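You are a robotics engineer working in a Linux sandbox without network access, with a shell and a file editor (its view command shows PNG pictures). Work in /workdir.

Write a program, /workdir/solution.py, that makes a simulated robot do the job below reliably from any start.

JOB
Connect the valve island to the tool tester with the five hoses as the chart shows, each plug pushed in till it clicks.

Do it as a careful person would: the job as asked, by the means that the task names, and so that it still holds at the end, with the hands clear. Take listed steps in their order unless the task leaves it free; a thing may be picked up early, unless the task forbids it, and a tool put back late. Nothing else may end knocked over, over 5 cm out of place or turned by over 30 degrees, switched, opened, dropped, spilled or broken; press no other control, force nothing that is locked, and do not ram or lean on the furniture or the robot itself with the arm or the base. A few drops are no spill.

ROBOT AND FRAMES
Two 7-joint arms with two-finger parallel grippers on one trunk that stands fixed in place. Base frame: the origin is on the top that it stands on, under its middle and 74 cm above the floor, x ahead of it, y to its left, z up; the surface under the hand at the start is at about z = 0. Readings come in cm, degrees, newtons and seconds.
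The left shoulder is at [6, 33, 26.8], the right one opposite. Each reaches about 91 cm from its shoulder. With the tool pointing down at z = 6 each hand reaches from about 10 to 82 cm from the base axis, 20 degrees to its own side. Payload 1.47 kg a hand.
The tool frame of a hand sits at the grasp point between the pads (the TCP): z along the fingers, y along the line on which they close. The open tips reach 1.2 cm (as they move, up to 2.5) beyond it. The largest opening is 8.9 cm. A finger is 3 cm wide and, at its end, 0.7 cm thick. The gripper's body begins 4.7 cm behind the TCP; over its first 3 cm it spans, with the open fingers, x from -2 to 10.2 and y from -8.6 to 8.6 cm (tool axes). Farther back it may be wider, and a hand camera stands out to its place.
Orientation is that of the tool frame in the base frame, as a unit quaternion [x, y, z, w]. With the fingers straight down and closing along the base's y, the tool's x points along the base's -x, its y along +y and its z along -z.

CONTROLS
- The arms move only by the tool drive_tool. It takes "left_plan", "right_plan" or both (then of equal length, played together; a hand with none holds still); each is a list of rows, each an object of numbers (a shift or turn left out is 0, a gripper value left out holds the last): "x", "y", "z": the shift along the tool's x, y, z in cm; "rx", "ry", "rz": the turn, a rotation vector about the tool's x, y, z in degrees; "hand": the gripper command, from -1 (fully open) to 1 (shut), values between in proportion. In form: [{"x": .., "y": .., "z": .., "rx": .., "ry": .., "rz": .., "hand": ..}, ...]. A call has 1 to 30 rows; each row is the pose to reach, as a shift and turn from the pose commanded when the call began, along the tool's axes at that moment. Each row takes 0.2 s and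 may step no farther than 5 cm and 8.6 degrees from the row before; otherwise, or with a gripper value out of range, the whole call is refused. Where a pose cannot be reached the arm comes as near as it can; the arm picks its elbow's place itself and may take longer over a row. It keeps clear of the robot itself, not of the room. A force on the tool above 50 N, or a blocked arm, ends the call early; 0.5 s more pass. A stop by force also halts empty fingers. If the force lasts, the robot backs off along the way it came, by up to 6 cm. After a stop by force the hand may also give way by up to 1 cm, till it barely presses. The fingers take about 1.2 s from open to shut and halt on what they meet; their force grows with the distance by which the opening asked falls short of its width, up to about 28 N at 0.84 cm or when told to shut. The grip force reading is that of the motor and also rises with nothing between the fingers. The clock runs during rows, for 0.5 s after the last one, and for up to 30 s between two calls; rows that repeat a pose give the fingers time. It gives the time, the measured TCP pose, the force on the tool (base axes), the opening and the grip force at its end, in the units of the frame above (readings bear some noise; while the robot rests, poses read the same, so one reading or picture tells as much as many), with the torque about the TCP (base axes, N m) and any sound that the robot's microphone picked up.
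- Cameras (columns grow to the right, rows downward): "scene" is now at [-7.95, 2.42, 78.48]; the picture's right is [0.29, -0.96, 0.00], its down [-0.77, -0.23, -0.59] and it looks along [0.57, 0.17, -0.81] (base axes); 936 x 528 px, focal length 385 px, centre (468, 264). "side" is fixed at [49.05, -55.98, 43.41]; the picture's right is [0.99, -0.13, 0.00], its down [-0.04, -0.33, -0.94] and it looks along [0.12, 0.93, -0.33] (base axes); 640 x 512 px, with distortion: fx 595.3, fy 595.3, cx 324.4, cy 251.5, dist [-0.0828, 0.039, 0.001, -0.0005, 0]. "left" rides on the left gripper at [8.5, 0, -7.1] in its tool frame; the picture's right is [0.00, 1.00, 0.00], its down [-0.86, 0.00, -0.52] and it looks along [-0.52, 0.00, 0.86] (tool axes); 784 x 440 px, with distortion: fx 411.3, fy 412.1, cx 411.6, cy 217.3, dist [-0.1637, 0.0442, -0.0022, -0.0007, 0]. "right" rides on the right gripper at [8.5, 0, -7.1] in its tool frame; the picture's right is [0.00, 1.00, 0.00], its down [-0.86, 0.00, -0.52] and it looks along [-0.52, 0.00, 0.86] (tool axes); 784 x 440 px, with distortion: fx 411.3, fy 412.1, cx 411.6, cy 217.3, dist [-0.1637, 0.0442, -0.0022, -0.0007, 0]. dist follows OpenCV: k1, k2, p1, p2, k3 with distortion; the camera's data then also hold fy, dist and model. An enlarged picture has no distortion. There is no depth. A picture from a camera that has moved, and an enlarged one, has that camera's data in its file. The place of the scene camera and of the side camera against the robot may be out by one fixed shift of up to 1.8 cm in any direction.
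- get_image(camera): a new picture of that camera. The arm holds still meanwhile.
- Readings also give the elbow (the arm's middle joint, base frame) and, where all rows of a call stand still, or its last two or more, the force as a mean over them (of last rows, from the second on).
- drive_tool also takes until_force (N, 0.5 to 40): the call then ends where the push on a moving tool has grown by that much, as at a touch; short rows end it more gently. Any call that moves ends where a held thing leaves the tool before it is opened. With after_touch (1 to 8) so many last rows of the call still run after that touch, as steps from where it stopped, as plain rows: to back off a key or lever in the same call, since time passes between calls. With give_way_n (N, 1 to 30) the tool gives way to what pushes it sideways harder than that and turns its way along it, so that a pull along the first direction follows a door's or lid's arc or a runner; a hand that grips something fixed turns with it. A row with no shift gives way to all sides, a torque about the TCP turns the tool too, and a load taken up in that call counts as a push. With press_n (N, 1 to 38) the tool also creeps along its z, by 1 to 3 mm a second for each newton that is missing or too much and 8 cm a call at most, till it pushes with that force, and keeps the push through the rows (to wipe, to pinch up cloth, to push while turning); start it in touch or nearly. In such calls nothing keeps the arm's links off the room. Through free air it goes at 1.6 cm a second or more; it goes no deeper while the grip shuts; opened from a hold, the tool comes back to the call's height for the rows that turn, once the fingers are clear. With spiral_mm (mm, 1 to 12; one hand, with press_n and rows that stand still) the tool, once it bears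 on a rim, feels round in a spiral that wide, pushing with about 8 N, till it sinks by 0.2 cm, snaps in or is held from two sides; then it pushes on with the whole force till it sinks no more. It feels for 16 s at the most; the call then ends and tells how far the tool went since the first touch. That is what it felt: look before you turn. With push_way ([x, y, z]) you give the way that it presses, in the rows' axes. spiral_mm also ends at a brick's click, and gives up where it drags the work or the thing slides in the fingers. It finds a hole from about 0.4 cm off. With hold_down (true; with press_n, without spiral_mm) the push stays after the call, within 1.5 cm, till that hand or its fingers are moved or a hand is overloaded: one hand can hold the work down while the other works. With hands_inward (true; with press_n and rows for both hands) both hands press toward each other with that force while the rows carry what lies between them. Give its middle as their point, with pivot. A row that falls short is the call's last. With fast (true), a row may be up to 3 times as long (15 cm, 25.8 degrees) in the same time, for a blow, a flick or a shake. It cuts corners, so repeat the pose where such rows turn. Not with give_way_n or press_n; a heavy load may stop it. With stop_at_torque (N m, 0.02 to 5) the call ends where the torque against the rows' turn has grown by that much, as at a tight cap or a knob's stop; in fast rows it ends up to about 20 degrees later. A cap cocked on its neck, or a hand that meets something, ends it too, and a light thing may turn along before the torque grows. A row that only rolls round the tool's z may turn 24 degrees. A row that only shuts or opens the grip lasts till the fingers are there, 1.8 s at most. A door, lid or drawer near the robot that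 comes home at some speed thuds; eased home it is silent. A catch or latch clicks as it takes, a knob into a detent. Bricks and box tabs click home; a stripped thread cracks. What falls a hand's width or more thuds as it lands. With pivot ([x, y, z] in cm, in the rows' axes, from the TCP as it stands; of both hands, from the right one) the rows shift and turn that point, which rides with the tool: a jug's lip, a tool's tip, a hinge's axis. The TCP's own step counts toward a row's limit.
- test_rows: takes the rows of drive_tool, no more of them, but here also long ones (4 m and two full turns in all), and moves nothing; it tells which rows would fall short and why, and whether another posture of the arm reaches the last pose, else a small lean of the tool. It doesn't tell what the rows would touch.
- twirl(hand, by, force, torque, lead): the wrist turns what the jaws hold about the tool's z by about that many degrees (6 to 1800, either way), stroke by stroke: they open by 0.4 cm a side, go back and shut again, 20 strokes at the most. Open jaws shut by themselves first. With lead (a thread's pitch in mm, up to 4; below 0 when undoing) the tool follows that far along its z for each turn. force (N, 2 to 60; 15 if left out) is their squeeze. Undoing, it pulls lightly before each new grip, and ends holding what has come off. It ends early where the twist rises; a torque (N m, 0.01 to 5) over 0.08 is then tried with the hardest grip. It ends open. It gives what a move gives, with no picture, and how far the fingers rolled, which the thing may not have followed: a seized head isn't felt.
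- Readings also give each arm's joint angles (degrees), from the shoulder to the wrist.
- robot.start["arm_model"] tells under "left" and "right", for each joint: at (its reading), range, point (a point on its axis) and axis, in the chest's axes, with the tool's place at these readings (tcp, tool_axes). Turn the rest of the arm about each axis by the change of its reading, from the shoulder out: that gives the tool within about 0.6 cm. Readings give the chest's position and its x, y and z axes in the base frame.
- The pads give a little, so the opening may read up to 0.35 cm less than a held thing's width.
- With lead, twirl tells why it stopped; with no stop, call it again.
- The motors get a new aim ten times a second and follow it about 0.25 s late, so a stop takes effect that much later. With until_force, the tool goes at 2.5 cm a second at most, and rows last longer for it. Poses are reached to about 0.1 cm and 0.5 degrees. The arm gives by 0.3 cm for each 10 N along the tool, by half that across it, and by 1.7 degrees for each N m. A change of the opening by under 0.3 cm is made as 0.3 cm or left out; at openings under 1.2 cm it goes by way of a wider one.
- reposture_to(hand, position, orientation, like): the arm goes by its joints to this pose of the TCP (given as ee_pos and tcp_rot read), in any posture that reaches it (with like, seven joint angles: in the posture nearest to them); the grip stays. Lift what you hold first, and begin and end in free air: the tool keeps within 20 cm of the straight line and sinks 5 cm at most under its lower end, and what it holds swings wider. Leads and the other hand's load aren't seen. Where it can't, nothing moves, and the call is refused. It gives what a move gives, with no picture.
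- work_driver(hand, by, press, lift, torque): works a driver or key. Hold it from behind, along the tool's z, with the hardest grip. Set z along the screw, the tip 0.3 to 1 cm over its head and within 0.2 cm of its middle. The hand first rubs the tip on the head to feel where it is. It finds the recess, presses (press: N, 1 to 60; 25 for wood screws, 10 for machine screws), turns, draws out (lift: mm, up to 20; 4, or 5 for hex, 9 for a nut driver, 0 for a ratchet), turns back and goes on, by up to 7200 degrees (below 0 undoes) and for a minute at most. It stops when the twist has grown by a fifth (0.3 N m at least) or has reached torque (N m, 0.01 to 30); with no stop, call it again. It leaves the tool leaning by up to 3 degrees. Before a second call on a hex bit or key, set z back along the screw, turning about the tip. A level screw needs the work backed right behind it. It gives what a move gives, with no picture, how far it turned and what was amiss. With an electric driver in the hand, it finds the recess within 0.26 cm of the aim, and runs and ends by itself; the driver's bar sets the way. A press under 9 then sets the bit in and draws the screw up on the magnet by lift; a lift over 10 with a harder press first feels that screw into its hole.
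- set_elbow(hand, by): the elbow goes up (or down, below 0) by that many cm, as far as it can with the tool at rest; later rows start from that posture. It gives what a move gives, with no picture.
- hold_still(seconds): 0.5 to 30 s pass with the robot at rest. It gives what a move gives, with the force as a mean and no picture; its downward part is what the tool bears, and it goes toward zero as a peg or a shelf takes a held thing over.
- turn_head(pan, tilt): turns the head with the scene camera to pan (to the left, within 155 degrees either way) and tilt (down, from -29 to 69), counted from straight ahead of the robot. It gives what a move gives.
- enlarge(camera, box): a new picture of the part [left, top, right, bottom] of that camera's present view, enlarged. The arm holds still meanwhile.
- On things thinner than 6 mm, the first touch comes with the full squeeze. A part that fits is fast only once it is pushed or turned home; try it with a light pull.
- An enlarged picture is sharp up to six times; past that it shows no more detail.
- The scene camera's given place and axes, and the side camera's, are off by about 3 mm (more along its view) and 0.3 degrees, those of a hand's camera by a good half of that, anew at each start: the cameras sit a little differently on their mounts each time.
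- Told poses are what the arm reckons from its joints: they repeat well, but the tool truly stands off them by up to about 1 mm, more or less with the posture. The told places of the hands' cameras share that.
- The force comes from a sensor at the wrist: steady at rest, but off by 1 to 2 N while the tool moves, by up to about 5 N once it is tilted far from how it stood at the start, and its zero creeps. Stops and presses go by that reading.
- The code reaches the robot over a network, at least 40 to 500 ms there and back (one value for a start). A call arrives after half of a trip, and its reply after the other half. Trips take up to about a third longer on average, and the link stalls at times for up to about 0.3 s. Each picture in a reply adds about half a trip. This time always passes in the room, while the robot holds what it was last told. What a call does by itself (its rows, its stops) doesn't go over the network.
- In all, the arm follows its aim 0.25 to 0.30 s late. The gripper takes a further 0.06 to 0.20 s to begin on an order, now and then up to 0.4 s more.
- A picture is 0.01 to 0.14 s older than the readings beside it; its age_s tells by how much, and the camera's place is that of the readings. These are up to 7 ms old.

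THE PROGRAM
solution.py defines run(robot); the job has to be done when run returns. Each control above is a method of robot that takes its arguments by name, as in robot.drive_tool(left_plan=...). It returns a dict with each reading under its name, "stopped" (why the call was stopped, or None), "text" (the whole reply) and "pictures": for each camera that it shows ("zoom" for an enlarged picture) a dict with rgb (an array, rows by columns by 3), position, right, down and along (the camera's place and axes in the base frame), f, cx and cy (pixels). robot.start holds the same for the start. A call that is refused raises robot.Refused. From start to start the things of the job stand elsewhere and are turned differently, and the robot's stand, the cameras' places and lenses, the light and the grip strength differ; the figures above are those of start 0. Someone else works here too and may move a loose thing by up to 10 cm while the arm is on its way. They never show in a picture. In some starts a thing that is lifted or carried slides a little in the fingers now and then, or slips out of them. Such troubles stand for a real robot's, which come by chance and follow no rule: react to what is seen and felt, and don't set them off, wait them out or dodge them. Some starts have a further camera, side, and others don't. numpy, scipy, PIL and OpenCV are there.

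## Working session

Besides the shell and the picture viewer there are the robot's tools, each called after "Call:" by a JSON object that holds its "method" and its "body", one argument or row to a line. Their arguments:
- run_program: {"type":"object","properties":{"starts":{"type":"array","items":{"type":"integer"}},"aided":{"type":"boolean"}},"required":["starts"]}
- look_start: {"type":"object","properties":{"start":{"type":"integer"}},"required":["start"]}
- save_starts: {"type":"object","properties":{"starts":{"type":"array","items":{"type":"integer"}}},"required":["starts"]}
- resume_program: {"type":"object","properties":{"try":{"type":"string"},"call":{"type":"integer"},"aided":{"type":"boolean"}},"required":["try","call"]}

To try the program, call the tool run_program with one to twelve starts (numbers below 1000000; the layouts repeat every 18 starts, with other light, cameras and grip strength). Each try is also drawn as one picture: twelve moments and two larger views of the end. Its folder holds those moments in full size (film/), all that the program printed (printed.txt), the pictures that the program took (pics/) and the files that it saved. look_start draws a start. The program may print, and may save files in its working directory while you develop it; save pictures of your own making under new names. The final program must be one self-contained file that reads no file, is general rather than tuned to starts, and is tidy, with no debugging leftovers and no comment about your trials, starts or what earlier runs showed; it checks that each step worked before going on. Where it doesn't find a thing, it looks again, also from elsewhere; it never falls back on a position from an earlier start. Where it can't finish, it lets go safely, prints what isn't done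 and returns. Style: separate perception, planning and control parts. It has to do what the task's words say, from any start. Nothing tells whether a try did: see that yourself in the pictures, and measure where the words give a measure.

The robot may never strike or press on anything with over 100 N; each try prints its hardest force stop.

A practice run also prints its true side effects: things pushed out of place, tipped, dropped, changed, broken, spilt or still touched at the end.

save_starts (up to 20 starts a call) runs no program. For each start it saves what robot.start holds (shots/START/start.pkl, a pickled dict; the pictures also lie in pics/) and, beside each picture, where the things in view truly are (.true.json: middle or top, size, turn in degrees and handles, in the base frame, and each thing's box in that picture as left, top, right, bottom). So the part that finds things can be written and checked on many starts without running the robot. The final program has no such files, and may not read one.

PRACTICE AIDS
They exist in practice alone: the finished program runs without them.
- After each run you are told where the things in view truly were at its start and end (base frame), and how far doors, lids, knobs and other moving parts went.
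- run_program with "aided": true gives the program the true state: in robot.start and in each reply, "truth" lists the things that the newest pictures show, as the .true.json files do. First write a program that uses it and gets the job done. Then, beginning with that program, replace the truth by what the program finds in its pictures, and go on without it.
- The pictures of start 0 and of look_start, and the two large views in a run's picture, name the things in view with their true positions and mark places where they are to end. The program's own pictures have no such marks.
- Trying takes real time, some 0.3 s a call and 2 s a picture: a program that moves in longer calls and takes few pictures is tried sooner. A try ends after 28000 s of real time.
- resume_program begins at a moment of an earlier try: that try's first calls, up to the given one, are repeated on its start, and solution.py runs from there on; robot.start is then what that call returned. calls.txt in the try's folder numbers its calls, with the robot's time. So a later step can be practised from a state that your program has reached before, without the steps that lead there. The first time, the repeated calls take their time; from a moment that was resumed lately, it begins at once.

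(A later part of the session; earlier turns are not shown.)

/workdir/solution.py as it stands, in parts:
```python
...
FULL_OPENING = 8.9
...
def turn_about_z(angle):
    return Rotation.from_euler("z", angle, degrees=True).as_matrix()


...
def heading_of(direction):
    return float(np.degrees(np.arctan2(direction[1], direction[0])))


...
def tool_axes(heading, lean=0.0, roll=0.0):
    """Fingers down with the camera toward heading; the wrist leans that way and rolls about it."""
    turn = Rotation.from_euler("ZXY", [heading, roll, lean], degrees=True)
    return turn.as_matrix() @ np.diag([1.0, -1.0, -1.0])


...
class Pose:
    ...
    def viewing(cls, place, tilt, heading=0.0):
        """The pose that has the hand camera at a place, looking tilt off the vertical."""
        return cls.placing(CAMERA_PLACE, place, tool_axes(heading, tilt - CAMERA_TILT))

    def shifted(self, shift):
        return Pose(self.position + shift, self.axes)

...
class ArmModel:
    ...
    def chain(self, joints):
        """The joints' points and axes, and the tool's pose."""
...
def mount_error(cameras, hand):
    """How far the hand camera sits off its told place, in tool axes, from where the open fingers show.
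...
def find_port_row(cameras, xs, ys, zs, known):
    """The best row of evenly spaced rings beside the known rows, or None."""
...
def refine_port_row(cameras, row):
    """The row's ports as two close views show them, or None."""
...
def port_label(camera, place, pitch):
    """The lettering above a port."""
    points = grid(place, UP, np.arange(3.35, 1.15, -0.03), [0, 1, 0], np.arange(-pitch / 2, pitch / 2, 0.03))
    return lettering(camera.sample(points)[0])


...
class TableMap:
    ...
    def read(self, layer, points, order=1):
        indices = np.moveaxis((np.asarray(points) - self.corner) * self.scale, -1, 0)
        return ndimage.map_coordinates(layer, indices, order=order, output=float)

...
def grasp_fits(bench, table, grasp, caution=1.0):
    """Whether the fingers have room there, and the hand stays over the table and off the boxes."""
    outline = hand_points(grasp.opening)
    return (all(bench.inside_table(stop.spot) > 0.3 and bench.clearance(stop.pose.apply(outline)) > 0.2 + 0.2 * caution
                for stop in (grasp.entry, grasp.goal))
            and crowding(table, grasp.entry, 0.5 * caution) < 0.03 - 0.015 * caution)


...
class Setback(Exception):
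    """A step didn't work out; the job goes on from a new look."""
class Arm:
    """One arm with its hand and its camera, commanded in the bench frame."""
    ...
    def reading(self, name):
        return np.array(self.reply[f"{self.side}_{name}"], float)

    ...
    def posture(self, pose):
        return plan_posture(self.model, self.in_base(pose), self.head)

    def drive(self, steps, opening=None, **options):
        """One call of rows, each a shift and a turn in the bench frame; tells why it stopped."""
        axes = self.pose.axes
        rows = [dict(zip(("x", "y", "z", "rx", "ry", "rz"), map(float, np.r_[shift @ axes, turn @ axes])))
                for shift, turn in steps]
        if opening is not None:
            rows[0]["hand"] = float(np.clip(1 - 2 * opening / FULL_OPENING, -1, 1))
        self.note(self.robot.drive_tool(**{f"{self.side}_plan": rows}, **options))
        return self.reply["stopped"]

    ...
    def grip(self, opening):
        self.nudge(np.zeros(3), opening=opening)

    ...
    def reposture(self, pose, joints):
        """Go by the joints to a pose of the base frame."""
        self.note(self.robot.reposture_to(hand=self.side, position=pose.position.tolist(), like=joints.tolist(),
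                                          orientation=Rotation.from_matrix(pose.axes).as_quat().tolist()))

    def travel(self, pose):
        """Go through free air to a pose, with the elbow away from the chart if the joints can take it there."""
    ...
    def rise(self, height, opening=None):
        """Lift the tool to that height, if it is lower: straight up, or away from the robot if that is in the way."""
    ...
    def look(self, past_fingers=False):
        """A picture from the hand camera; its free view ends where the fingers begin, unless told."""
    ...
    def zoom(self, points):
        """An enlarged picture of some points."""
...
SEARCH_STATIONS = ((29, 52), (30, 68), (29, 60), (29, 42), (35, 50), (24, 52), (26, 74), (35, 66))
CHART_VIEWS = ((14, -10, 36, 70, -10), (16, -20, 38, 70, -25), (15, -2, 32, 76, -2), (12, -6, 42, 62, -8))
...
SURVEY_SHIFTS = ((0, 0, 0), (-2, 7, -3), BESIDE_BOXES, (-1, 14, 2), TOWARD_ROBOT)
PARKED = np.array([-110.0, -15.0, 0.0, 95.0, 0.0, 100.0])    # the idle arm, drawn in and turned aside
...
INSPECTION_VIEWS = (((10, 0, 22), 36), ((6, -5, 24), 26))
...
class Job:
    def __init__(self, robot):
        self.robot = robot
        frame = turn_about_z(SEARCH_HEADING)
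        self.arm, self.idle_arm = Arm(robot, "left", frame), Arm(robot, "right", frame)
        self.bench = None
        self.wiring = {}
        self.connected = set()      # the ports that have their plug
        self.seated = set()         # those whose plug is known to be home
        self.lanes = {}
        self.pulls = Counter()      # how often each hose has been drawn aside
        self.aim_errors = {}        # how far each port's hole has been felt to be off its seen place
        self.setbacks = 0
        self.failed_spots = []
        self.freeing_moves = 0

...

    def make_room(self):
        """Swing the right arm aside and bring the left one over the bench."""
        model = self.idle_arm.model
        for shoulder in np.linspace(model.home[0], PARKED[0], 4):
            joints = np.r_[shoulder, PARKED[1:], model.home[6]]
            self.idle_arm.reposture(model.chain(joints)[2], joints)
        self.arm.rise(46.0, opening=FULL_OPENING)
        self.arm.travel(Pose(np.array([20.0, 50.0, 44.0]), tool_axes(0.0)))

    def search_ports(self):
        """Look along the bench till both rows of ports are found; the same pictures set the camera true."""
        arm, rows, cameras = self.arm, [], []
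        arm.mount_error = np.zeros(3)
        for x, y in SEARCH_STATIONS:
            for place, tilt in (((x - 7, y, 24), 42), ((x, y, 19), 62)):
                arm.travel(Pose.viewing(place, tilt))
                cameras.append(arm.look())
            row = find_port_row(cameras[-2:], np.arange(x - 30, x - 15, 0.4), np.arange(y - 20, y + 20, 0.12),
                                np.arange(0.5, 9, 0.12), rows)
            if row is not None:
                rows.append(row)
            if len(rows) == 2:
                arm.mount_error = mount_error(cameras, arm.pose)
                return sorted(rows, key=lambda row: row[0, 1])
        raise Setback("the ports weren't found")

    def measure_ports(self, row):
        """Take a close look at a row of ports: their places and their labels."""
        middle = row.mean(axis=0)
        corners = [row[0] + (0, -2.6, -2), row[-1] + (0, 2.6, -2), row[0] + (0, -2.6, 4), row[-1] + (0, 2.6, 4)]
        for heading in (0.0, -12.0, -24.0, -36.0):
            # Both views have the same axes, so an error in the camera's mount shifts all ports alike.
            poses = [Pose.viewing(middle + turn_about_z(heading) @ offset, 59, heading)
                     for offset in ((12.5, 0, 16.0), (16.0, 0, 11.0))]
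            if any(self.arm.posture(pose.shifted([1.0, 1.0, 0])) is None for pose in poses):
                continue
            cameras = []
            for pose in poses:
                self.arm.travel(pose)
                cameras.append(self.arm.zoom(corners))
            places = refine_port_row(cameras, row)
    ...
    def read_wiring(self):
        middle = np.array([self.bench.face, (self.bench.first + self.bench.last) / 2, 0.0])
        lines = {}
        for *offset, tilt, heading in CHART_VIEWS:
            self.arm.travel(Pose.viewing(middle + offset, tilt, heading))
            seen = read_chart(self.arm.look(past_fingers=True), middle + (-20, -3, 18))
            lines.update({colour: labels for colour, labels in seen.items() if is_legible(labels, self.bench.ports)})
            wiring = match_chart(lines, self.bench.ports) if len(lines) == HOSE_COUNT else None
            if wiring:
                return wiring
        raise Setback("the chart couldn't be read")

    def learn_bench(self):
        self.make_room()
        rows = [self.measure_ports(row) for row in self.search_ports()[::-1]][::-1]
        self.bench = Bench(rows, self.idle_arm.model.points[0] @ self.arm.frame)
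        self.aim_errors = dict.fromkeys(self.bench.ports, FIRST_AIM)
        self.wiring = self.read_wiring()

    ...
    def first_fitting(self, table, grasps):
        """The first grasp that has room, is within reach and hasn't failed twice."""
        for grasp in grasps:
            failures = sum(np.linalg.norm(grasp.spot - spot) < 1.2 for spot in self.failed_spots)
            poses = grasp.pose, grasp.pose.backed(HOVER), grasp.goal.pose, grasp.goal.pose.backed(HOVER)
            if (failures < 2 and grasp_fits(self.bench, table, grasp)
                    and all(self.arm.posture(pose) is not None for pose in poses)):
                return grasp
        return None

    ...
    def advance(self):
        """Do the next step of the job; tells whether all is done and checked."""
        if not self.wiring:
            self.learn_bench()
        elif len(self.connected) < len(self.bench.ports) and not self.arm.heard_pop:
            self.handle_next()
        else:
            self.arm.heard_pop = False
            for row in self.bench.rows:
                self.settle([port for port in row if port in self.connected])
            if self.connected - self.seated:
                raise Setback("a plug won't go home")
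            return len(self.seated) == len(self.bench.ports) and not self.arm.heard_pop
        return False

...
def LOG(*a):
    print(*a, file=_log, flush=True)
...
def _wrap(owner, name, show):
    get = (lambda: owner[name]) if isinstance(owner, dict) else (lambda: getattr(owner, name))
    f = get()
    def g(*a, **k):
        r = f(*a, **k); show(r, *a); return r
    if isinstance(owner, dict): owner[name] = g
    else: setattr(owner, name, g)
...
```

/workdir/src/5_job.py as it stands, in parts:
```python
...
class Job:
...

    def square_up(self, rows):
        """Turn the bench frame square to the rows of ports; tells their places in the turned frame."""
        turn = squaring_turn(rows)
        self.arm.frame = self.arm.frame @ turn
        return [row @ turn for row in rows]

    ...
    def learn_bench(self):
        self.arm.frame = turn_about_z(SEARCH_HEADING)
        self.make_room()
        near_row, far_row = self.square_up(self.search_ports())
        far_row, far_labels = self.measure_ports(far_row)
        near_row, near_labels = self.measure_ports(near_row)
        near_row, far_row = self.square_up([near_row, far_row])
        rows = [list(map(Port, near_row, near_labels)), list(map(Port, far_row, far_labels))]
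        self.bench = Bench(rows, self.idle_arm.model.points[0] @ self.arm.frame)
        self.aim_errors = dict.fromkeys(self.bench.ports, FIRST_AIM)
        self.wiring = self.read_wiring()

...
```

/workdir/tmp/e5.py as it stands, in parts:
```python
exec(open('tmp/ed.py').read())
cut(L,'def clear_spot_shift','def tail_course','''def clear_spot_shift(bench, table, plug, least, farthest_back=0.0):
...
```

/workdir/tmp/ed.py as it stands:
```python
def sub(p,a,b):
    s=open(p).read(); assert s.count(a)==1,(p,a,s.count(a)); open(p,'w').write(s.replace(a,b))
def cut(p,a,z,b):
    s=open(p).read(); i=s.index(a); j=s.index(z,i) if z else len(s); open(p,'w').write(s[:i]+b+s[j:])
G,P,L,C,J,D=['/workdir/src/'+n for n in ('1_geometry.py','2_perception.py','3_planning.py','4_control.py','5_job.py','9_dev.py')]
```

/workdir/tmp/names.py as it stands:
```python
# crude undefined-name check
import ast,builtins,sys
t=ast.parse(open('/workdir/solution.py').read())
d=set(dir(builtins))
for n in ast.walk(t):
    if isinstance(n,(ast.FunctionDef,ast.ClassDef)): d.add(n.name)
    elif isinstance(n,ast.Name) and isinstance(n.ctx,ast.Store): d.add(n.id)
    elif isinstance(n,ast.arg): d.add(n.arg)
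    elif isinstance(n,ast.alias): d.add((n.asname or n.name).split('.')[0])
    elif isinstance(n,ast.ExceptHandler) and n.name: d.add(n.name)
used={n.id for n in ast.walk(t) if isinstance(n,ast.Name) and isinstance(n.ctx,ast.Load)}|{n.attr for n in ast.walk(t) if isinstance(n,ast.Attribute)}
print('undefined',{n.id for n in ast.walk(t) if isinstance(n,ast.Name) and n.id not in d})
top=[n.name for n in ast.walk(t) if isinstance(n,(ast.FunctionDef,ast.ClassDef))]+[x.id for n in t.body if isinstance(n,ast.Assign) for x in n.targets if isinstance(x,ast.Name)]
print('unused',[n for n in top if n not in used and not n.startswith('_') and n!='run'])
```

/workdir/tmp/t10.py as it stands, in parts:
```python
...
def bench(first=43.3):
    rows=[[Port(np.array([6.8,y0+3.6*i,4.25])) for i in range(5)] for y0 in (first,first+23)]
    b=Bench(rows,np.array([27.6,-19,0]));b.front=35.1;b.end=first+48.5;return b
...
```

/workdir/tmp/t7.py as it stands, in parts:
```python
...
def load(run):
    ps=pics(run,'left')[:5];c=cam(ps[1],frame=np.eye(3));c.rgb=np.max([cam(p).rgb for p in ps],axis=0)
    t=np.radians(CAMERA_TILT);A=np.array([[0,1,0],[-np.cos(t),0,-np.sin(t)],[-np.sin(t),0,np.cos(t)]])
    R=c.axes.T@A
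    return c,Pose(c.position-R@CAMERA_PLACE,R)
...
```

```bash
cd /workdir; cat mk.sh; cat > tmp/x5.py <<'E'
_wrap(Job,'square_up',lambda r,j,*a: LOG('## frame %.2f'%heading_of(j.arm.frame[:,0])))
_run2=run
def run(robot):
    global SEARCH_HEADING
    SEARCH_HEADING=(-52.0,-40.0)[int(abs(robot.start['pictures']['scene']['position'][1])*100)%2]
    LOG('## prior',SEARCH_HEADING)
    _run2(robot)
E
./mk.sh tmp/x5.py; python3 tmp/names.py; tail -8 solution.py; python3 -c "
import random
random.seed(52)
print([random.randrange(1000,55000)*18+l for l in (2,7,11,14)])"
```

```text
#!/bin/bash
cd /workdir
if [ "$1" = clean ]; then cat src/[1-5]_*.py > solution.py; else cat src/[1-5]_*.py src/9_dev.py $1 > solution.py; fi
python3 -m py_compile solution.py
undefined set()
unused []
_wrap(globals(), 'mount_error', lambda r, *a: LOG('## mount', r))
_wrap(Job,'square_up',lambda r,j,*a: LOG('## frame %.2f'%heading_of(j.arm.frame[:,0])))
_run2=run
def run(robot):
    global SEARCH_HEADING
    SEARCH_HEADING=(-52.0,-40.0)[int(abs(robot.start['pictures']['scene']['position'][1])*100)%2]
    LOG('## prior',SEARCH_HEADING)
    _run2(robot)
[334514, 82321, 874019, 622670]
```

Call:
{"method": "run_program", "body": {
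  "starts": [334514,82321,874019,622670]
}}

```text
start 334514: the program ran to its end; ended at 687 s after 531 calls; force stops 0; side effects: none; picture: runs/052_start334514/film.png
truly, at the start (base frame, cm): blue hose middle [40.0, 24.6, 0.4]; blue hose plug middle [24.0, 8.3, 0.7], turned 135.0 degrees; blue hose plug middle [56.1, 40.8, 0.7], turned 135.0 degrees; green hose middle [42.2, 20.0, 0.4]; green hose plug middle [26.8, 3.1, 0.7], turned -43.0 degrees; green hose plug middle [57.7, 36.7, 0.7], turned 137.0 degrees; red hose middle [63.8, 17.6, 0.4]; red hose plug middle [47.7, 1.5, 0.7], turned 135.0 degrees; red hose plug middle [80.1, 33.7, 0.7], turned 135.0 degrees; yellow hose middle [51.6, 16.2, 0.6]; yellow hose plug middle [35.2, 0.4, 0.7], turned 132.0 degrees; yellow hose plug middle [66.1, 33.5, 0.7], turned 134.0 degrees; black hose middle [57.5, 20.5, 0.5]; black hose plug middle [43.2, 2.7, 0.7], turned -40.0 degrees; black hose plug middle [73.6, 36.7, 0.7], turned -49.0 degrees; air line chart middle [31.6, 49.0, 16.8], turned 45.0 degrees
truly, at the end (base frame, cm): blue hose middle [49.1, 23.2, 3.4]; blue hose plug middle [32.7, 21.5, 4.1], turned 58.0 degrees; blue hose plug middle [51.5, 40.3, 4.1], turned 71.0 degrees; green hose middle [49.3, 22.2, 2.7]; green hose plug middle [35.2, 24.1, 4.1], turned 55.0 degrees; green hose plug middle [48.9, 37.8, 4.2], turned 55.0 degrees; red hose middle [53.9, 28.4, 2.4]; red hose plug middle [37.8, 26.6, 4.1], turned 62.0 degrees; red hose plug middle [56.6, 45.4, 4.1], turned 61.0 degrees; yellow hose middle [57.3, 31.8, 2.5]; yellow hose plug middle [40.3, 29.2, 4.2], turned -131.0 degrees; yellow hose plug middle [59.1, 48.0, 4.2], turned -128.0 degrees;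 black hose middle [55.8, 28.2, 2.5]; black hose plug middle [42.8, 31.7, 4.1], turned 56.0 degrees; black hose plug middle [54.0, 42.9, 4.1], turned 58.0 degrees; air line chart middle [31.6, 49.0, 16.8], turned 45.0 degrees
All five hoses are connected as the chart shows.

start 82321: the program ran to its end; ended at 221 s after 92 calls; force stops 0; side effects: none; picture: runs/052_start82321/film.png
truly, at the start (base frame, cm): blue hose middle [57.1, 26.9, 0.4]; blue hose plug middle [41.2, 10.4, 0.7], turned -47.0 degrees; blue hose plug middle [72.9, 43.4, 0.7], turned 135.0 degrees; green hose middle [52.8, 33.1, 0.4]; green hose plug middle [36.8, 17.1, 0.7], turned 140.0 degrees; green hose plug middle [69.6, 48.4, 0.7], turned -43.0 degrees; red hose middle [64.8, 22.2, 0.4]; red hose plug middle [49.2, 5.5, 0.7], turned 137.0 degrees; red hose plug middle [80.5, 38.8, 0.7], turned 137.0 degrees; yellow hose middle [56.1, 36.0, 0.7]; yellow hose plug middle [45.2, 15.9, 0.8], turned -35.0 degrees; yellow hose plug middle [68.4, 55.3, 0.7], turned -35.0 degrees; black hose middle [59.9, 24.6, 0.4]; black hose plug middle [44.4, 7.9, 0.7], turned -43.0 degrees; black hose plug middle [75.6, 41.3, 0.7], turned 137.0 degrees; air line chart middle [30.2, 54.0, 16.8], turned 65.0 degrees
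truly, at the end (base frame, cm): blue hose middle [57.1, 26.9, 0.4]; blue hose plug middle [41.2, 10.4, 0.7], turned -47.0 degrees; blue hose plug middle [72.9, 43.4, 0.7], turned 135.0 degrees; green hose middle [52.8, 33.1, 0.4]; green hose plug middle [36.8, 17.1, 0.7], turned 140.0 degrees; green hose plug middle [69.6, 48.4, 0.7], turned -43.0 degrees; red hose middle [64.8, 22.2, 0.4]; red hose plug middle [49.2, 5.5, 0.7], turned 137.0 degrees; red hose plug middle [80.5, 38.8, 0.7], turned 137.0 degrees; yellow hose middle [56.1, 36.0, 0.7]; yellow hose plug middle [45.2, 15.9, 0.8], turned -35.0 degrees; yellow hose plug middle [68.4, 55.3, 0.7], turned -35.0 degrees; black hose middle [59.9, 24.6, 0.4]; black hose plug middle [44.4, 7.9, 0.7], turned -43.0 degrees; black hose plug middle [75.6, 41.3, 0.7], turned 137.0 degrees
Not done (a move fell short). Hoses not connected at both ends: all.

start 874019: the program ran to its end; ended at 680 s after 536 calls; force stops 0; side effects: none; picture: runs/052_start874019/film.png
truly, at the start (base frame, cm): blue hose middle [53.4, 24.9, 0.4]; blue hose plug middle [37.4, 8.5, 0.7], turned 135.0 degrees; blue hose plug middle [69.6, 41.1, 0.7], turned 135.0 degrees; green hose middle [49.0, 35.7, 0.4]; green hose plug middle [34.1, 18.4, 0.7], turned -41.0 degrees; green hose plug middle [64.0, 52.9, 0.7], turned 139.0 degrees; red hose middle [58.9, 15.7, 0.4]; red hose plug middle [43.4, -1.1, 0.7], turned 137.0 degrees; red hose plug middle [74.5, 32.4, 0.7], turned 137.0 degrees; yellow hose middle [57.0, 33.5, 0.4]; yellow hose plug middle [40.2, 18.0, 0.7], turned -48.0 degrees; yellow hose plug middle [74.0, 48.7, 0.7], turned -48.0 degrees; black hose middle [59.4, 21.9, 0.4]; black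 hose plug middle [43.4, 5.5, 0.7], turned -45.0 degrees; black hose plug middle [75.5, 38.1, 0.7], turned 135.0 degrees; air line chart middle [27.4, 54.5, 16.8], turned 48.0 degrees
truly, at the end (base frame, cm): blue hose middle [53.3, 27.6, 2.8]; blue hose plug middle [36.2, 25.1, 4.2], turned -131.0 degrees; blue hose plug middle [55.0, 43.9, 4.2], turned -122.0 degrees; green hose middle [53.1, 25.8, 3.3]; green hose plug middle [38.7, 27.6, 4.1], turned 53.0 degrees; green hose plug middle [52.5, 41.3, 4.1], turned 58.0 degrees; red hose middle [58.3, 32.8, 2.4]; red hose plug middle [41.3, 30.2, 4.2], turned -100.0 degrees; red hose plug middle [60.1, 49.0, 4.2], turned -130.0 degrees; yellow hose middle [60.3, 34.4, 3.4]; yellow hose plug middle [43.9, 32.7, 4.1], turned -147.0 degrees; yellow hose plug middle [62.6, 51.5, 4.1], turned 47.0 degrees; black hose middle [59.4, 31.9, 2.5]; black hose plug middle [46.4, 35.2, 4.2], turned 46.0 degrees; black hose plug middle [57.5, 46.4, 4.2], turned -136.0 degrees; air line chart middle [27.4, 54.5, 16.8], turned 48.0 degrees
All five hoses are connected as the chart shows.

start 622670: the program ran to its end; ended at 727 s after 499 calls; force stops 0; side effects: none; picture: runs/052_start622670/film.png
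truly, at the start (base frame, cm): blue hose middle [56.0, 27.0, 0.4]; blue hose plug middle [39.7, 11.1, 0.7], turned 134.0 degrees; blue hose plug middle [72.5, 42.9, 0.7], turned 134.0 degrees; green hose middle [49.0, 27.8, 0.4]; green hose plug middle [34.0, 10.5, 0.7], turned -41.0 degrees; green hose plug middle [64.0, 45.0, 0.7], turned 139.0 degrees; red hose middle [64.6, 21.1, 0.4]; red hose plug middle [49.0, 4.3, 0.7], turned 137.0 degrees; red hose plug middle [80.2, 37.7, 0.7], turned 137.0 degrees; yellow hose middle [44.1, 31.0, 0.4]; yellow hose plug middle [29.0, 13.9, 0.7], turned -42.0 degrees; yellow hose plug middle [59.4, 48.0, 0.7], turned -42.0 degrees; black hose middle [56.1, 18.3, 0.4]; black hose plug middle [41.1, 1.1, 0.7], turned -41.0 degrees; black hose plug middle [71.4, 35.3, 0.7], turned 139.0 degrees; air line chart middle [31.3, 53.8, 16.8], turned 50.0 degrees
truly, at the end (base frame, cm): blue hose middle [53.2, 27.6, 2.7]; blue hose plug middle [36.2, 25.1, 4.2], turned -132.0 degrees; blue hose plug middle [55.0, 43.9, 4.2], turned -15.0 degrees; green hose middle [53.0, 25.7, 2.9]; green hose plug middle [38.7, 27.6, 4.1], turned 56.0 degrees; green hose plug middle [52.5, 41.3, 4.1], turned 56.0 degrees; red hose middle [58.2, 32.8, 2.3]; red hose plug middle [41.3, 30.1, 4.2], turned -128.0 degrees; red hose plug middle [60.1, 49.0, 4.2], turned -131.0 degrees; yellow hose middle [60.2, 34.4, 3.4]; yellow hose plug middle [43.8, 32.7, 4.1], turned -149.0 degrees; yellow hose plug middle [62.6, 51.5, 4.2], turned 49.0 degrees; black hose middle [59.4, 31.9, 2.4]; black hose plug middle [46.4, 35.2, 4.1], turned 55.0 degrees; black hose plug middle [57.6, 46.4, 4.1], turned 166.0 degrees; air line chart middle [31.3,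 53.8, 16.8], turned 50.0 degrees
All five hoses are connected as the chart shows.
```

```bash
cd /workdir; grep -h "## prior\|## frame" runs/052*/log.txt | tr '\n' ' '; echo; cut -c1-170 runs/052_start82321/log.txt | head -60
```

```text
## prior -40.0 ## frame -44.00 ## frame -45.16 ## prior -40.0 ## frame -44.00 ## frame -45.11 ## prior -52.0 ## prior -40.0 ## frame -44.00 ## frame -45.06 
## prior -52.0
1 2.0 make_room<learn_bench<advance p [-13.61  62.64  36.79] h-135 F [0.  0.  0.1] w 8.89 q [-47, -23, 8, 116, 3, 86, 140]
2 4.1 make_room<learn_bench<advance p [-13.58  62.64  36.79] h-135 F [-0.07 -0.07  0.1 ] w 8.89 q [-47, -23, 9, 116, 3, 86, 140]
3 6.3 make_room<learn_bench<advance p [-13.58  62.64  36.79] h-135 F [-0.07 -0.07  0.2 ] w 8.89 q [-47, -23, 9, 116, 3, 86, 140]
4 9.2 make_room<learn_bench<advance p [-13.6   62.65  36.79] h-135 F [0.  0.  0.1] w 8.89 q [-47, -23, 8, 116, 3, 86, 140]
5 11.0 follow<rise<make_room p [-13.6   62.61  46.03] h-135 F [0.21 0.21 0.2 ] w 8.89 q [-47, -18, 8, 96, 2, 101, 140]
6 16.0 travel<make_room<learn_bench p [25.96 47.16 44.04] h-7 F [0.35 0.35 0.4 ] w 8.89 q [79, 38, -99, 69, 40, 112, -56]
7 18.2 travel<search_ports<learn_bench p [18.55 50.09 18.6 ] h-7 F [0.64 0.21 0.5 ] w 8.89 q [93, 54, -96, 115, 44, 83, -71]
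8 get_image look<search_ports<learn_bench<advance
9 20.5 travel<search_ports<learn_bench p [24.21 49.4  17.25] h-7 F [ 0.07  0.07 -0.2 ] w 8.89 q [74, 58, -77, 86, 30, 98, -57]
10 get_image look<search_ports<learn_bench<advance
   row [ 1.11 48.95  4.46 -0.88 63.09  4.46]
11 27.9 travel<search_ports<learn_bench p [21.53 65.84 18.65] h-7 F [ 0.42  0.42 -0.1 ] w 8.89 q [56, 55, -80, 87, 44, 86, -76]
12 get_image look<search_ports<learn_bench<advance
   SETBACK a pose is out of reach
13 31.4 nudge<grip<let_go p [21.55 65.84 18.64] h-7 F [0.38 0.42 0.01] w 2.44 q 
14 32.6 follow<rise<let_go p [21.45 65.85 20.05] h-7 F [0.49 0.21 0.1 ] w 2.44 q [56, 54, -81, 86, 43, 87, -76]
15 36.7 make_room<learn_bench<advance p [21.45 65.86 20.04] h-7 F [0.35 0.21 0.2 ] w 2.44 q [56, 54, -81, 86, 43, 87, -76]
16 39.6 make_room<learn_bench<advance p [21.45 65.86 20.04] h-7 F [0.35 0.21 0.3 ] w 2.44 q [56, 54, -81, 86, 43, 87, -76]
17 42.5 make_room<learn_bench<advance p [21.46 65.85 20.04] h-7 F [0.49 0.21 0.3 ] w 2.44 q [56, 54, -81, 86, 43, 87, -76]
18 44.8 make_room<learn_bench<advance p [21.47 65.85 20.04] h-7 F [0.42 0.28 0.2 ] w 2.44 q [56, 54, -81, 86, 43, 87, -76]
19 47.5 follow<rise<make_room p [21.49 65.91 41.15] h-7 F [0.35 0.21 0.2 ] w 8.89 q [19, 48, -69, 22, 43, 126, -63] left hand out of reach, approached as far as the arm c
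   SETBACK a move fell short
20 48.7 follow<rise<make_room p [21.46 65.85 41.26] h-7 F [0.35 0.07 0.3 ] w 8.89 q [19, 48, -69, 22, 43, 126, -63] left hand out of reach, approached as far as the arm c
   SETBACK a move fell short
21 50.8 nudge<grip<let_go p [21.46 65.87 41.25] h-7 F [0.35 0.06 0.31] w 2.35 q 
22 55.0 make_room<learn_bench<advance p [21.45 65.87 41.24] h-7 F [0.35 0.07 0.3 ] w 2.35 q [19, 48, -69, 22, 43, 126, -63]
23 57.9 make_room<learn_bench<advance p [21.46 65.87 41.24] h-7 F [0.35 0.07 0.4 ] w 2.35 q [19, 48, -69, 22, 43, 126, -63]
24 60.0 make_room<learn_bench<advance p [21.49 65.84 41.25] h-7 F [0.28 0.14 0.5 ] w 2.35 q [19, 48, -69, 22, 43, 126, -63]
25 62.9 make_room<learn_bench<advance p [21.45 65.87 41.24] h-7 F [0.28 0.14 0.4 ] w 2.35 q [19, 48, -69, 22, 43, 126, -63]
26 64.6 follow<rise<make_room p [21.36 65.88 41.41] h-7 F [0.42 0.14 0.4 ] w 8.89 q [18, 48, -68, 21, 43, 126, -63] left hand out of reach, approached as far as the arm c
   SETBACK a move fell short
27 65.7 follow<rise<make_room p [21.35 65.89 41.41] h-7 F [0.35 0.21 0.4 ] w 8.89 q [18, 48, -68, 21, 43, 126, -63] left hand out of reach, approached as far as the arm c
   SETBACK a move fell short
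28 68.0 nudge<grip<let_go p [21.37 65.89 41.4 ] h-7 F [0.4  0.15 0.42] w 2.44 q 
29 72.9 make_room<learn_bench<advance p [21.36 65.9  41.4 ] h-7 F [0.35 0.21 0.4 ] w 2.44 q [19, 48, -68, 22, 43, 126, -63]
30 75.8 make_room<learn_bench<advance p [21.36 65.9  41.4 ] h-7 F [0.57 0.14 0.5 ] w 2.44 q [19, 48, -68, 22, 43, 126, -63]
31 78.1 make_room<learn_bench<advance p [21.39 65.87 41.4 ] h-7 F [0.35 0.21 0.4 ] w 2.44 q [19, 48, -68, 22, 43, 126, -63]
32 80.4 make_room<learn_bench<advance p [21.38 65.87 41.4 ] h-7 F [0.42 0.14 0.4 ] w 2.44 q [19, 48, -69, 22, 43, 126, -63]
33 82.1 follow<rise<make_room p [21.37 65.87 41.49] h-7 F [0.35 0.49 0.5 ] w 8.84 q [18, 48, -68, 22, 43, 126, -63] left hand out of reach, approached as far as the arm c
   SETBACK a move fell short
34 83.2 follow<rise<make_room p [21.37 65.87 41.48] h-7 F [0.35 0.35 0.5 ] w 8.84 q [18, 48, -68, 22, 43, 126, -63] left hand out of reach, approached as far as the arm c
   SETBACK a move fell short
35 85.4 nudge<grip<let_go p [21.37 65.87 41.47] h-7 F [0.34 0.45 0.43] w 2.44 q 
36 90.3 make_room<learn_bench<advance p [21.37 65.87 41.47] h-7 F [0.35 0.49 0.5 ] w 2.44 q [19, 48, -69, 22, 43, 126, -63]
37 93.3 make_room<learn_bench<advance p [21.36 65.88 41.47] h-7 F [0.35 0.49 0.5 ] w 2.44 q [19, 48, -69, 22, 43, 126, -63]
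38 95.5 make_room<learn_bench<advance p [21.39 65.87 41.48] h-7 F [0.42 0.42 0.5 ] w 2.44 q [19, 48, -69, 22, 43, 126, -63]
39 98.4 make_room<learn_bench<advance p [21.35 65.9  41.48] h-7 F [0.35 0.49 0.5 ] w 2.44 q [18, 48, -68, 22, 42, 126, -63]
40 100.1 follow<rise<make_room p [21.28 65.9  41.58] h-7 F [0.21 0.35 0.5 ] w 8.89 q [18, 48, -68, 21, 42, 126, -63] left hand out of reach, approached as far as the arm 
   SETBACK a move fell short
41 101.2 follow<rise<make_room p [21.37 65.82 41.69] h-7 F [-0.    0.57  0.3 ] w 8.89 q [18, 48, -67, 21, 42, 125, -63] left hand out of reach, approached as far as the a
   SETBACK a move fell short
42 103.1 nudge<grip<let_go p [21.38 65.82 41.67] h-7 F [0.12 0.49 0.33] w 2.35 q 
43 107.3 make_room<learn_bench<advance p [21.37 65.82 41.67] h-7 F [0.14 0.42 0.4 ] w 2.35 q [18, 48, -68, 21, 42, 126, -63]
44 109.4 make_room<learn_bench<advance p [21.4  65.8  41.67] h-7 F [0.07 0.49 0.2 ] w 2.35 q [18, 48, -68, 21, 42, 125, -63]
45 112.3 make_room<learn_bench<advance p [21.38 65.82 41.67] h-7 F [-0.    0.42  0.3 ] w 2.35 q [18, 48, -68, 21, 42, 125, -63]
46 114.5 make_room<learn_bench<advance p [21.39 65.82 41.68] h-7 F [0.21 0.49 0.3 ] w 2.35 q [18, 48, -68, 21, 42, 125, -63]
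47 116.2 follow<rise<make_room p [21.28 65.9  41.78] h-7 F [0.28 0.57 0.5 ] w 8.84 q [18, 47, -67, 21, 41, 125, -63] left hand out of reach, approached as far as the arm 
   SETBACK a move fell short
48 117.3 follow<rise<make_room p [21.28 65.89 41.87] h-7 F [0.49 0.49 0.4 ] w 8.84 q [18, 47, -67, 21, 41, 125, -63] left hand out of reach, approached as far as the arm 
```

View /workdir/runs/052_start82321/film.png

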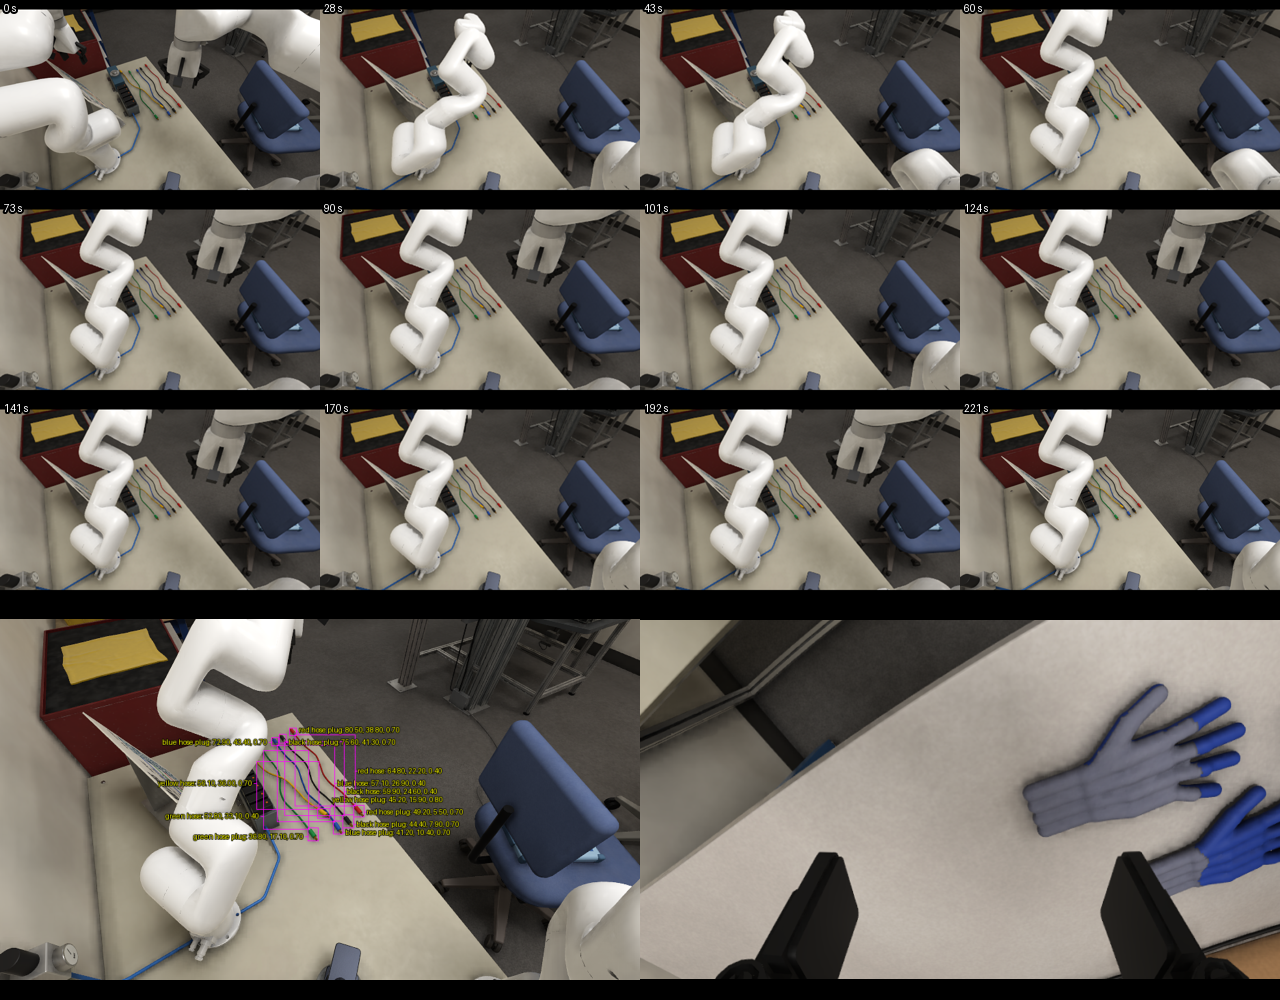

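```bash
cd /workdir; python3 - <<'E'
exec(open('tmp/ed.py').read())
cut(J,'    def make_room(self):','    def square_up(self, rows):','''    def make_room(self):
        """Swing the right arm aside and bring the left one over the bench."""
        model = self.idle_arm.model
        for shoulder in np.linspace(self.idle_arm.reading("joint angles")[0], PARKED[0], 4):
            joints = np.r_[shoulder, PARKED[1:], model.home[6]]
            self.idle_arm.reposture(model.chain(joints)[2], joints)
        self.arm.rise(46.0)
        self.arm.travel(Pose(np.array([20.0, 50.0, 44.0]), tool_axes(0.0)))
        self.made_room = True

    def search_ports(self):
        """Look along the bench till both rows of ports are found; the same pictures set the camera true."""
        arm, rows, cameras = self.arm, [], []
        arm.frame, arm.mount_error = turn_about_z(SEARCH_HEADING), np.zeros(3)
        arm.grip(FULL_OPENING)
        for x, y in SEARCH_STATIONS:
            poses = Pose.viewing((x - 7, y, 24), 42), Pose.viewing((x, y, 19), 62)
            if not arm.reaches(*poses):
                continue
            for pose in poses:
                arm.travel(pose)
                cameras.append(arm.look())
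            row = find_port_row(cameras[-2:], rows)
            if row is not None:
                rows.append(row)
            if len(rows) == 2:
                arm.mount_error = mount_error(cameras, arm.pose)
                return sorted(rows, key=lambda row: row[0, 1])
        raise Setback("the ports weren't found")

    def measure_ports(self, row):
        """Take a close look at a row of ports: their places and their labels."""
        middle = row.mean(axis=0)
        corners = [row[0] + (0, -2.6, -2), row[-1] + (0, 2.6, -2), row[0] + (0, -2.6, 4), row[-1] + (0, 2.6, 4)]
        for heading in (0.0, -12.0, -24.0, -36.0):
            # Both views have the same axes, so an error in the camera's mount shifts all ports alike.
            poses = [Pose.viewing(middle + turn_about_z(heading) @ offset, 59, heading)
                     for offset in ((12.5, 0, 16.0), (16.0, 0, 11.0))]
            if not self.arm.reaches(*(pose.shifted([1.0, 1.0, 0]) for pose in poses)):
                continue
            cameras = []
            for pose in poses:
                self.arm.travel(pose)
                cameras.append(self.arm.zoom(corners))
            places = refine_port_row(cameras, row)
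            if places is not None:
                pitch = places[1, 1] - places[0, 1]
                return places, [port_label(cameras[1], place, pitch) for place in places]
        raise Setback("a row of ports couldn't be measured")

''')
sub(J,'''        for *offset, tilt, heading in CHART_VIEWS:
            self.arm.travel(Pose.viewing(middle + offset, tilt, heading))
''','''        views = [Pose.viewing(middle + offset, tilt, heading) for *offset, tilt, heading in CHART_VIEWS]
        for pose in filter(self.arm.reaches, views):
            self.arm.travel(pose)
''')
sub(J,'''        self.arm.frame = turn_about_z(SEARCH_HEADING)
        self.make_room()
''','')
sub(J,'''        self.bench = None
''','''        self.made_room = False
        self.bench = None
''')
sub(J,'''        if not self.wiring:
            self.learn_bench()''','''        if not self.made_room:
            self.make_room()
        elif not self.wiring:
            self.learn_bench()''')
sub(J,'''            if (failures < 2 and grasp_fits(self.bench, table, grasp)
                    and all(self.arm.posture(pose) is not None for pose in poses)):
''','''            if failures < 2 and grasp_fits(self.bench, table, grasp) and self.arm.reaches(*poses):
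''')
sub(C,'''    def drive(self, steps,''','''    def reaches(self, *poses):
        return all(self.posture(pose) is not None for pose in poses)

    def drive(self, steps,''')
E
./mk.sh; python3 tmp/names.py; awk 'length>120' src/[1-5]*.py; cat > tmp/t64.py <<'E'
import pickle
exec(open('/workdir/solution.py').read().split('def run(robot)')[0])
st=pickle.load(open('/workdir/shots/3/start.pkl','rb'))
class R: start=st
for h in (-45,-52,-38):
    arm=Arm(R,'left',turn_about_z(h))
    print(h,[((x,y),arm.reaches(Pose.viewing((x - 7, y, 24), 42), Pose.viewing((x, y, 19), 62))) for x,y in SEARCH_STATIONS])
arm=Arm(R,'left',turn_about_z(-45))
for first in (38.3,43.3,48.3):
    m=np.array([6.8,first+18.7,0])
    print(first,[arm.reaches(Pose.viewing(m+o,t,h)) for *o,t,h in CHART_VIEWS])
    for f in (first,first+23):
        for ports in ([0],[4],[0,1,2,3,4]):
            mid=np.array([6.8,f+3.6*np.mean(ports),4.25])
            print('  insp',mid[1],[arm.reaches(Pose.viewing(mid+o,t)) for o,t in INSPECTION_VIEWS],end='')
    print()
    print('  surveys',[arm.reaches(Pose.viewing(np.array([29.8,first+d,50])+s,21)) for d in (3,12) for s in SURVEY_SHIFTS])
E
python3 tmp/t64.py
```

```text
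undefined set()
unused []
-45 [((29, 52), True), ((30, 68), True), ((29, 60), True), ((29, 42), True), ((35, 50), True), ((24, 52), True), ((26, 74), True), ((35, 66), True)]
-52 [((29, 52), True), ((30, 68), False), ((29, 60), True), ((29, 42), True), ((35, 50), True), ((24, 52), True), ((26, 74), False), ((35, 66), False)]
-38 [((29, 52), True), ((30, 68), True), ((29, 60), True), ((29, 42), True), ((35, 50), True), ((24, 52), True), ((26, 74), True), ((35, 66), True)]
38.3 [True, True, True, True]
  insp 38.3 [True, True]  insp 52.699999999999996 [True, True]  insp 45.5 [True, True]  insp 61.3 [True, True]  insp 75.7 [True, True]  insp 68.5 [True, True]
  surveys [True, True, True, True, True, True, True, True, True, True]
43.3 [True, True, True, True]
  insp 43.3 [True, True]  insp 57.699999999999996 [True, True]  insp 50.5 [True, True]  insp 66.3 [True, True]  insp 80.7 [True, True]  insp 73.5 [True, True]
  surveys [True, True, True, True, True, True, True, True, True, True]
48.3 [True, True, True, True]
  insp 48.3 [True, True]  insp 62.699999999999996 [True, True]  insp 55.5 [True, True]  insp 71.3 [True, True]  insp 85.7 [True, True]  insp 78.5 [True, True]
  surveys [True, True, True, True, True, True, True, True, False, True]
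```

```bash
cd /workdir && ls && ls src && ./mk.sh && python3 tmp/names.py; wc solution.py; diff -r src src_051 | head -300
```

```text
__pycache__
mk.sh
pics
runs
shots
solution.py
src
src_019
src_023
src_026
src_028
src_029
src_033
src_035
src_036
src_050
src_051
start0
tmp
1_geometry.py
2_perception.py
3_planning.py
4_control.py
5_job.py
9_dev.py
undefined set()
unused []
 1931 11320 95083 solution.py
diff -r src/1_geometry.py src_051/1_geometry.py
121,126d120
<     def turned(self, turn):
<         """The same camera, given in a frame that is turned so."""
<         camera = copy(self)
<         camera.position, camera.axes = self.position @ turn, self.axes @ turn
<         return camera
< 
diff -r src/2_perception.py src_051/2_perception.py
99,101d98
< ROW_SLANTS = np.arange(-20.0, 20.1, 4.0)
< 
< 
129,132c126,127
< def square_ring_row(cameras, known):
<     """The best row of evenly spaced rings that runs along y beside the known rows: its score and its places."""
<     x, y, _ = cameras[-1].position
<     xs, ys, zs = np.arange(x - 30, x - 15, 0.4), np.arange(y - 20, y + 20, 0.12), np.arange(0.5, 9, 0.12)
---
> def find_port_row(cameras, xs, ys, zs, known):
>     """The best row of evenly spaced rings beside the known rows, or None."""
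136c131
<     best_score, best_row = 0.0, None
---
>     best_score, best_row = 0.34, None
144,153d138
<     return best_score, best_row
< 
< 
< def find_port_row(cameras, known):
<     """The best row of ports in view beside the known rows, at whatever slant it runs, or None."""
<     best_score, best_row = 0.34, None
<     for turn in map(turn_about_z, ROW_SLANTS):
<         score, row = square_ring_row([camera.turned(turn) for camera in cameras], [row @ turn for row in known])
<         if score > best_score:
<             best_score, best_row = score, row @ turn.T
173,177d157
< 
< 
< def squaring_turn(rows):
<     """The turn of the frame that makes some rows of ports run along its y."""
<     return turn_about_z(heading_of(sum(row[-1] - row[0] for row in rows)) - 90.0)
diff -r src/4_control.py src_051/4_control.py
20c20
<         self.picture, self.picture_pose = robot.start["pictures"][side], self.in_base(self.pose)
---
>         self.picture, self.picture_pose = robot.start["pictures"][side], self.pose
60,62d59
<     def reaches(self, *poses):
<         return all(self.posture(pose) is not None for pose in poses)
< 
133c130
<         self.picture_pose = self.in_base(self.pose)
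---
>         self.picture_pose = self.pose
143c140
<         camera = Camera(self.picture, np.eye(3))
---
>         camera = Camera(self.picture, self.frame)
diff -r src/5_job.py src_051/5_job.py
5c5
< SEARCH_HEADING = -45.0      # the frame's turn till the ports are found: the search runs across the left front
---
> SEARCH_HEADING = -45.0      # the bench lies across the robot's left front
31d30
<         self.made_room = False
48c47
<         for shoulder in np.linspace(self.idle_arm.reading("joint angles")[0], PARKED[0], 4):
---
>         for shoulder in np.linspace(model.home[0], PARKED[0], 4):
51c50
<         self.arm.rise(46.0)
---
>         self.arm.rise(46.0, opening=FULL_OPENING)
53d51
<         self.made_room = True
58,59c56
<         arm.frame, arm.mount_error = turn_about_z(SEARCH_HEADING), np.zeros(3)
<         arm.grip(FULL_OPENING)
---
>         arm.mount_error = np.zeros(3)
61,65c58,59
<             poses = Pose.viewing((x - 7, y, 24), 42), Pose.viewing((x, y, 19), 62)
<             if not arm.reaches(*poses):
<                 continue
<             for pose in poses:
<                 arm.travel(pose)
---
>             for place, tilt in (((x - 7, y, 24), 42), ((x, y, 19), 62)):
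>                 arm.travel(Pose.viewing(place, tilt))
67c61,62
<             row = find_port_row(cameras[-2:], rows)
---
>             row = find_port_row(cameras[-2:], np.arange(x - 30, x - 15, 0.4), np.arange(y - 20, y + 20, 0.12),
>                                 np.arange(0.5, 9, 0.12), rows)
83c78
<             if not self.arm.reaches(*(pose.shifted([1.0, 1.0, 0]) for pose in poses)):
---
>             if any(self.arm.posture(pose.shifted([1.0, 1.0, 0])) is None for pose in poses):
92c87
<                 return places, [port_label(cameras[1], place, pitch) for place in places]
---
>                 return [Port(place, port_label(cameras[1], place, pitch)) for place in places]
95,100d89
<     def square_up(self, rows):
<         """Turn the bench frame square to the rows of ports; tells their places in the turned frame."""
<         turn = squaring_turn(rows)
<         self.arm.frame = self.arm.frame @ turn
<         return [row @ turn for row in rows]
< 
104,106c93,94
<         views = [Pose.viewing(middle + offset, tilt, heading) for *offset, tilt, heading in CHART_VIEWS]
<         for pose in filter(self.arm.reaches, views):
<             self.arm.travel(pose)
---
>         for *offset, tilt, heading in CHART_VIEWS:
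>             self.arm.travel(Pose.viewing(middle + offset, tilt, heading))
115,119c103,104
<         near_row, far_row = self.square_up(self.search_ports())
<         far_row, far_labels = self.measure_ports(far_row)
<         near_row, near_labels = self.measure_ports(near_row)
<         near_row, far_row = self.square_up([near_row, far_row])
<         rows = [list(map(Port, near_row, near_labels)), list(map(Port, far_row, far_labels))]
---
>         self.make_room()
>         rows = [self.measure_ports(row) for row in self.search_ports()[::-1]][::-1]
177c162,163
<             if failures < 2 and grasp_fits(self.bench, table, grasp) and self.arm.reaches(*poses):
---
>             if (failures < 2 and grasp_fits(self.bench, table, grasp)
>                     and all(self.arm.posture(pose) is not None for pose in poses)):
384,386c370
<         if not self.made_room:
<             self.make_room()
<         elif not self.wiring:
---
>         if not self.wiring:
```

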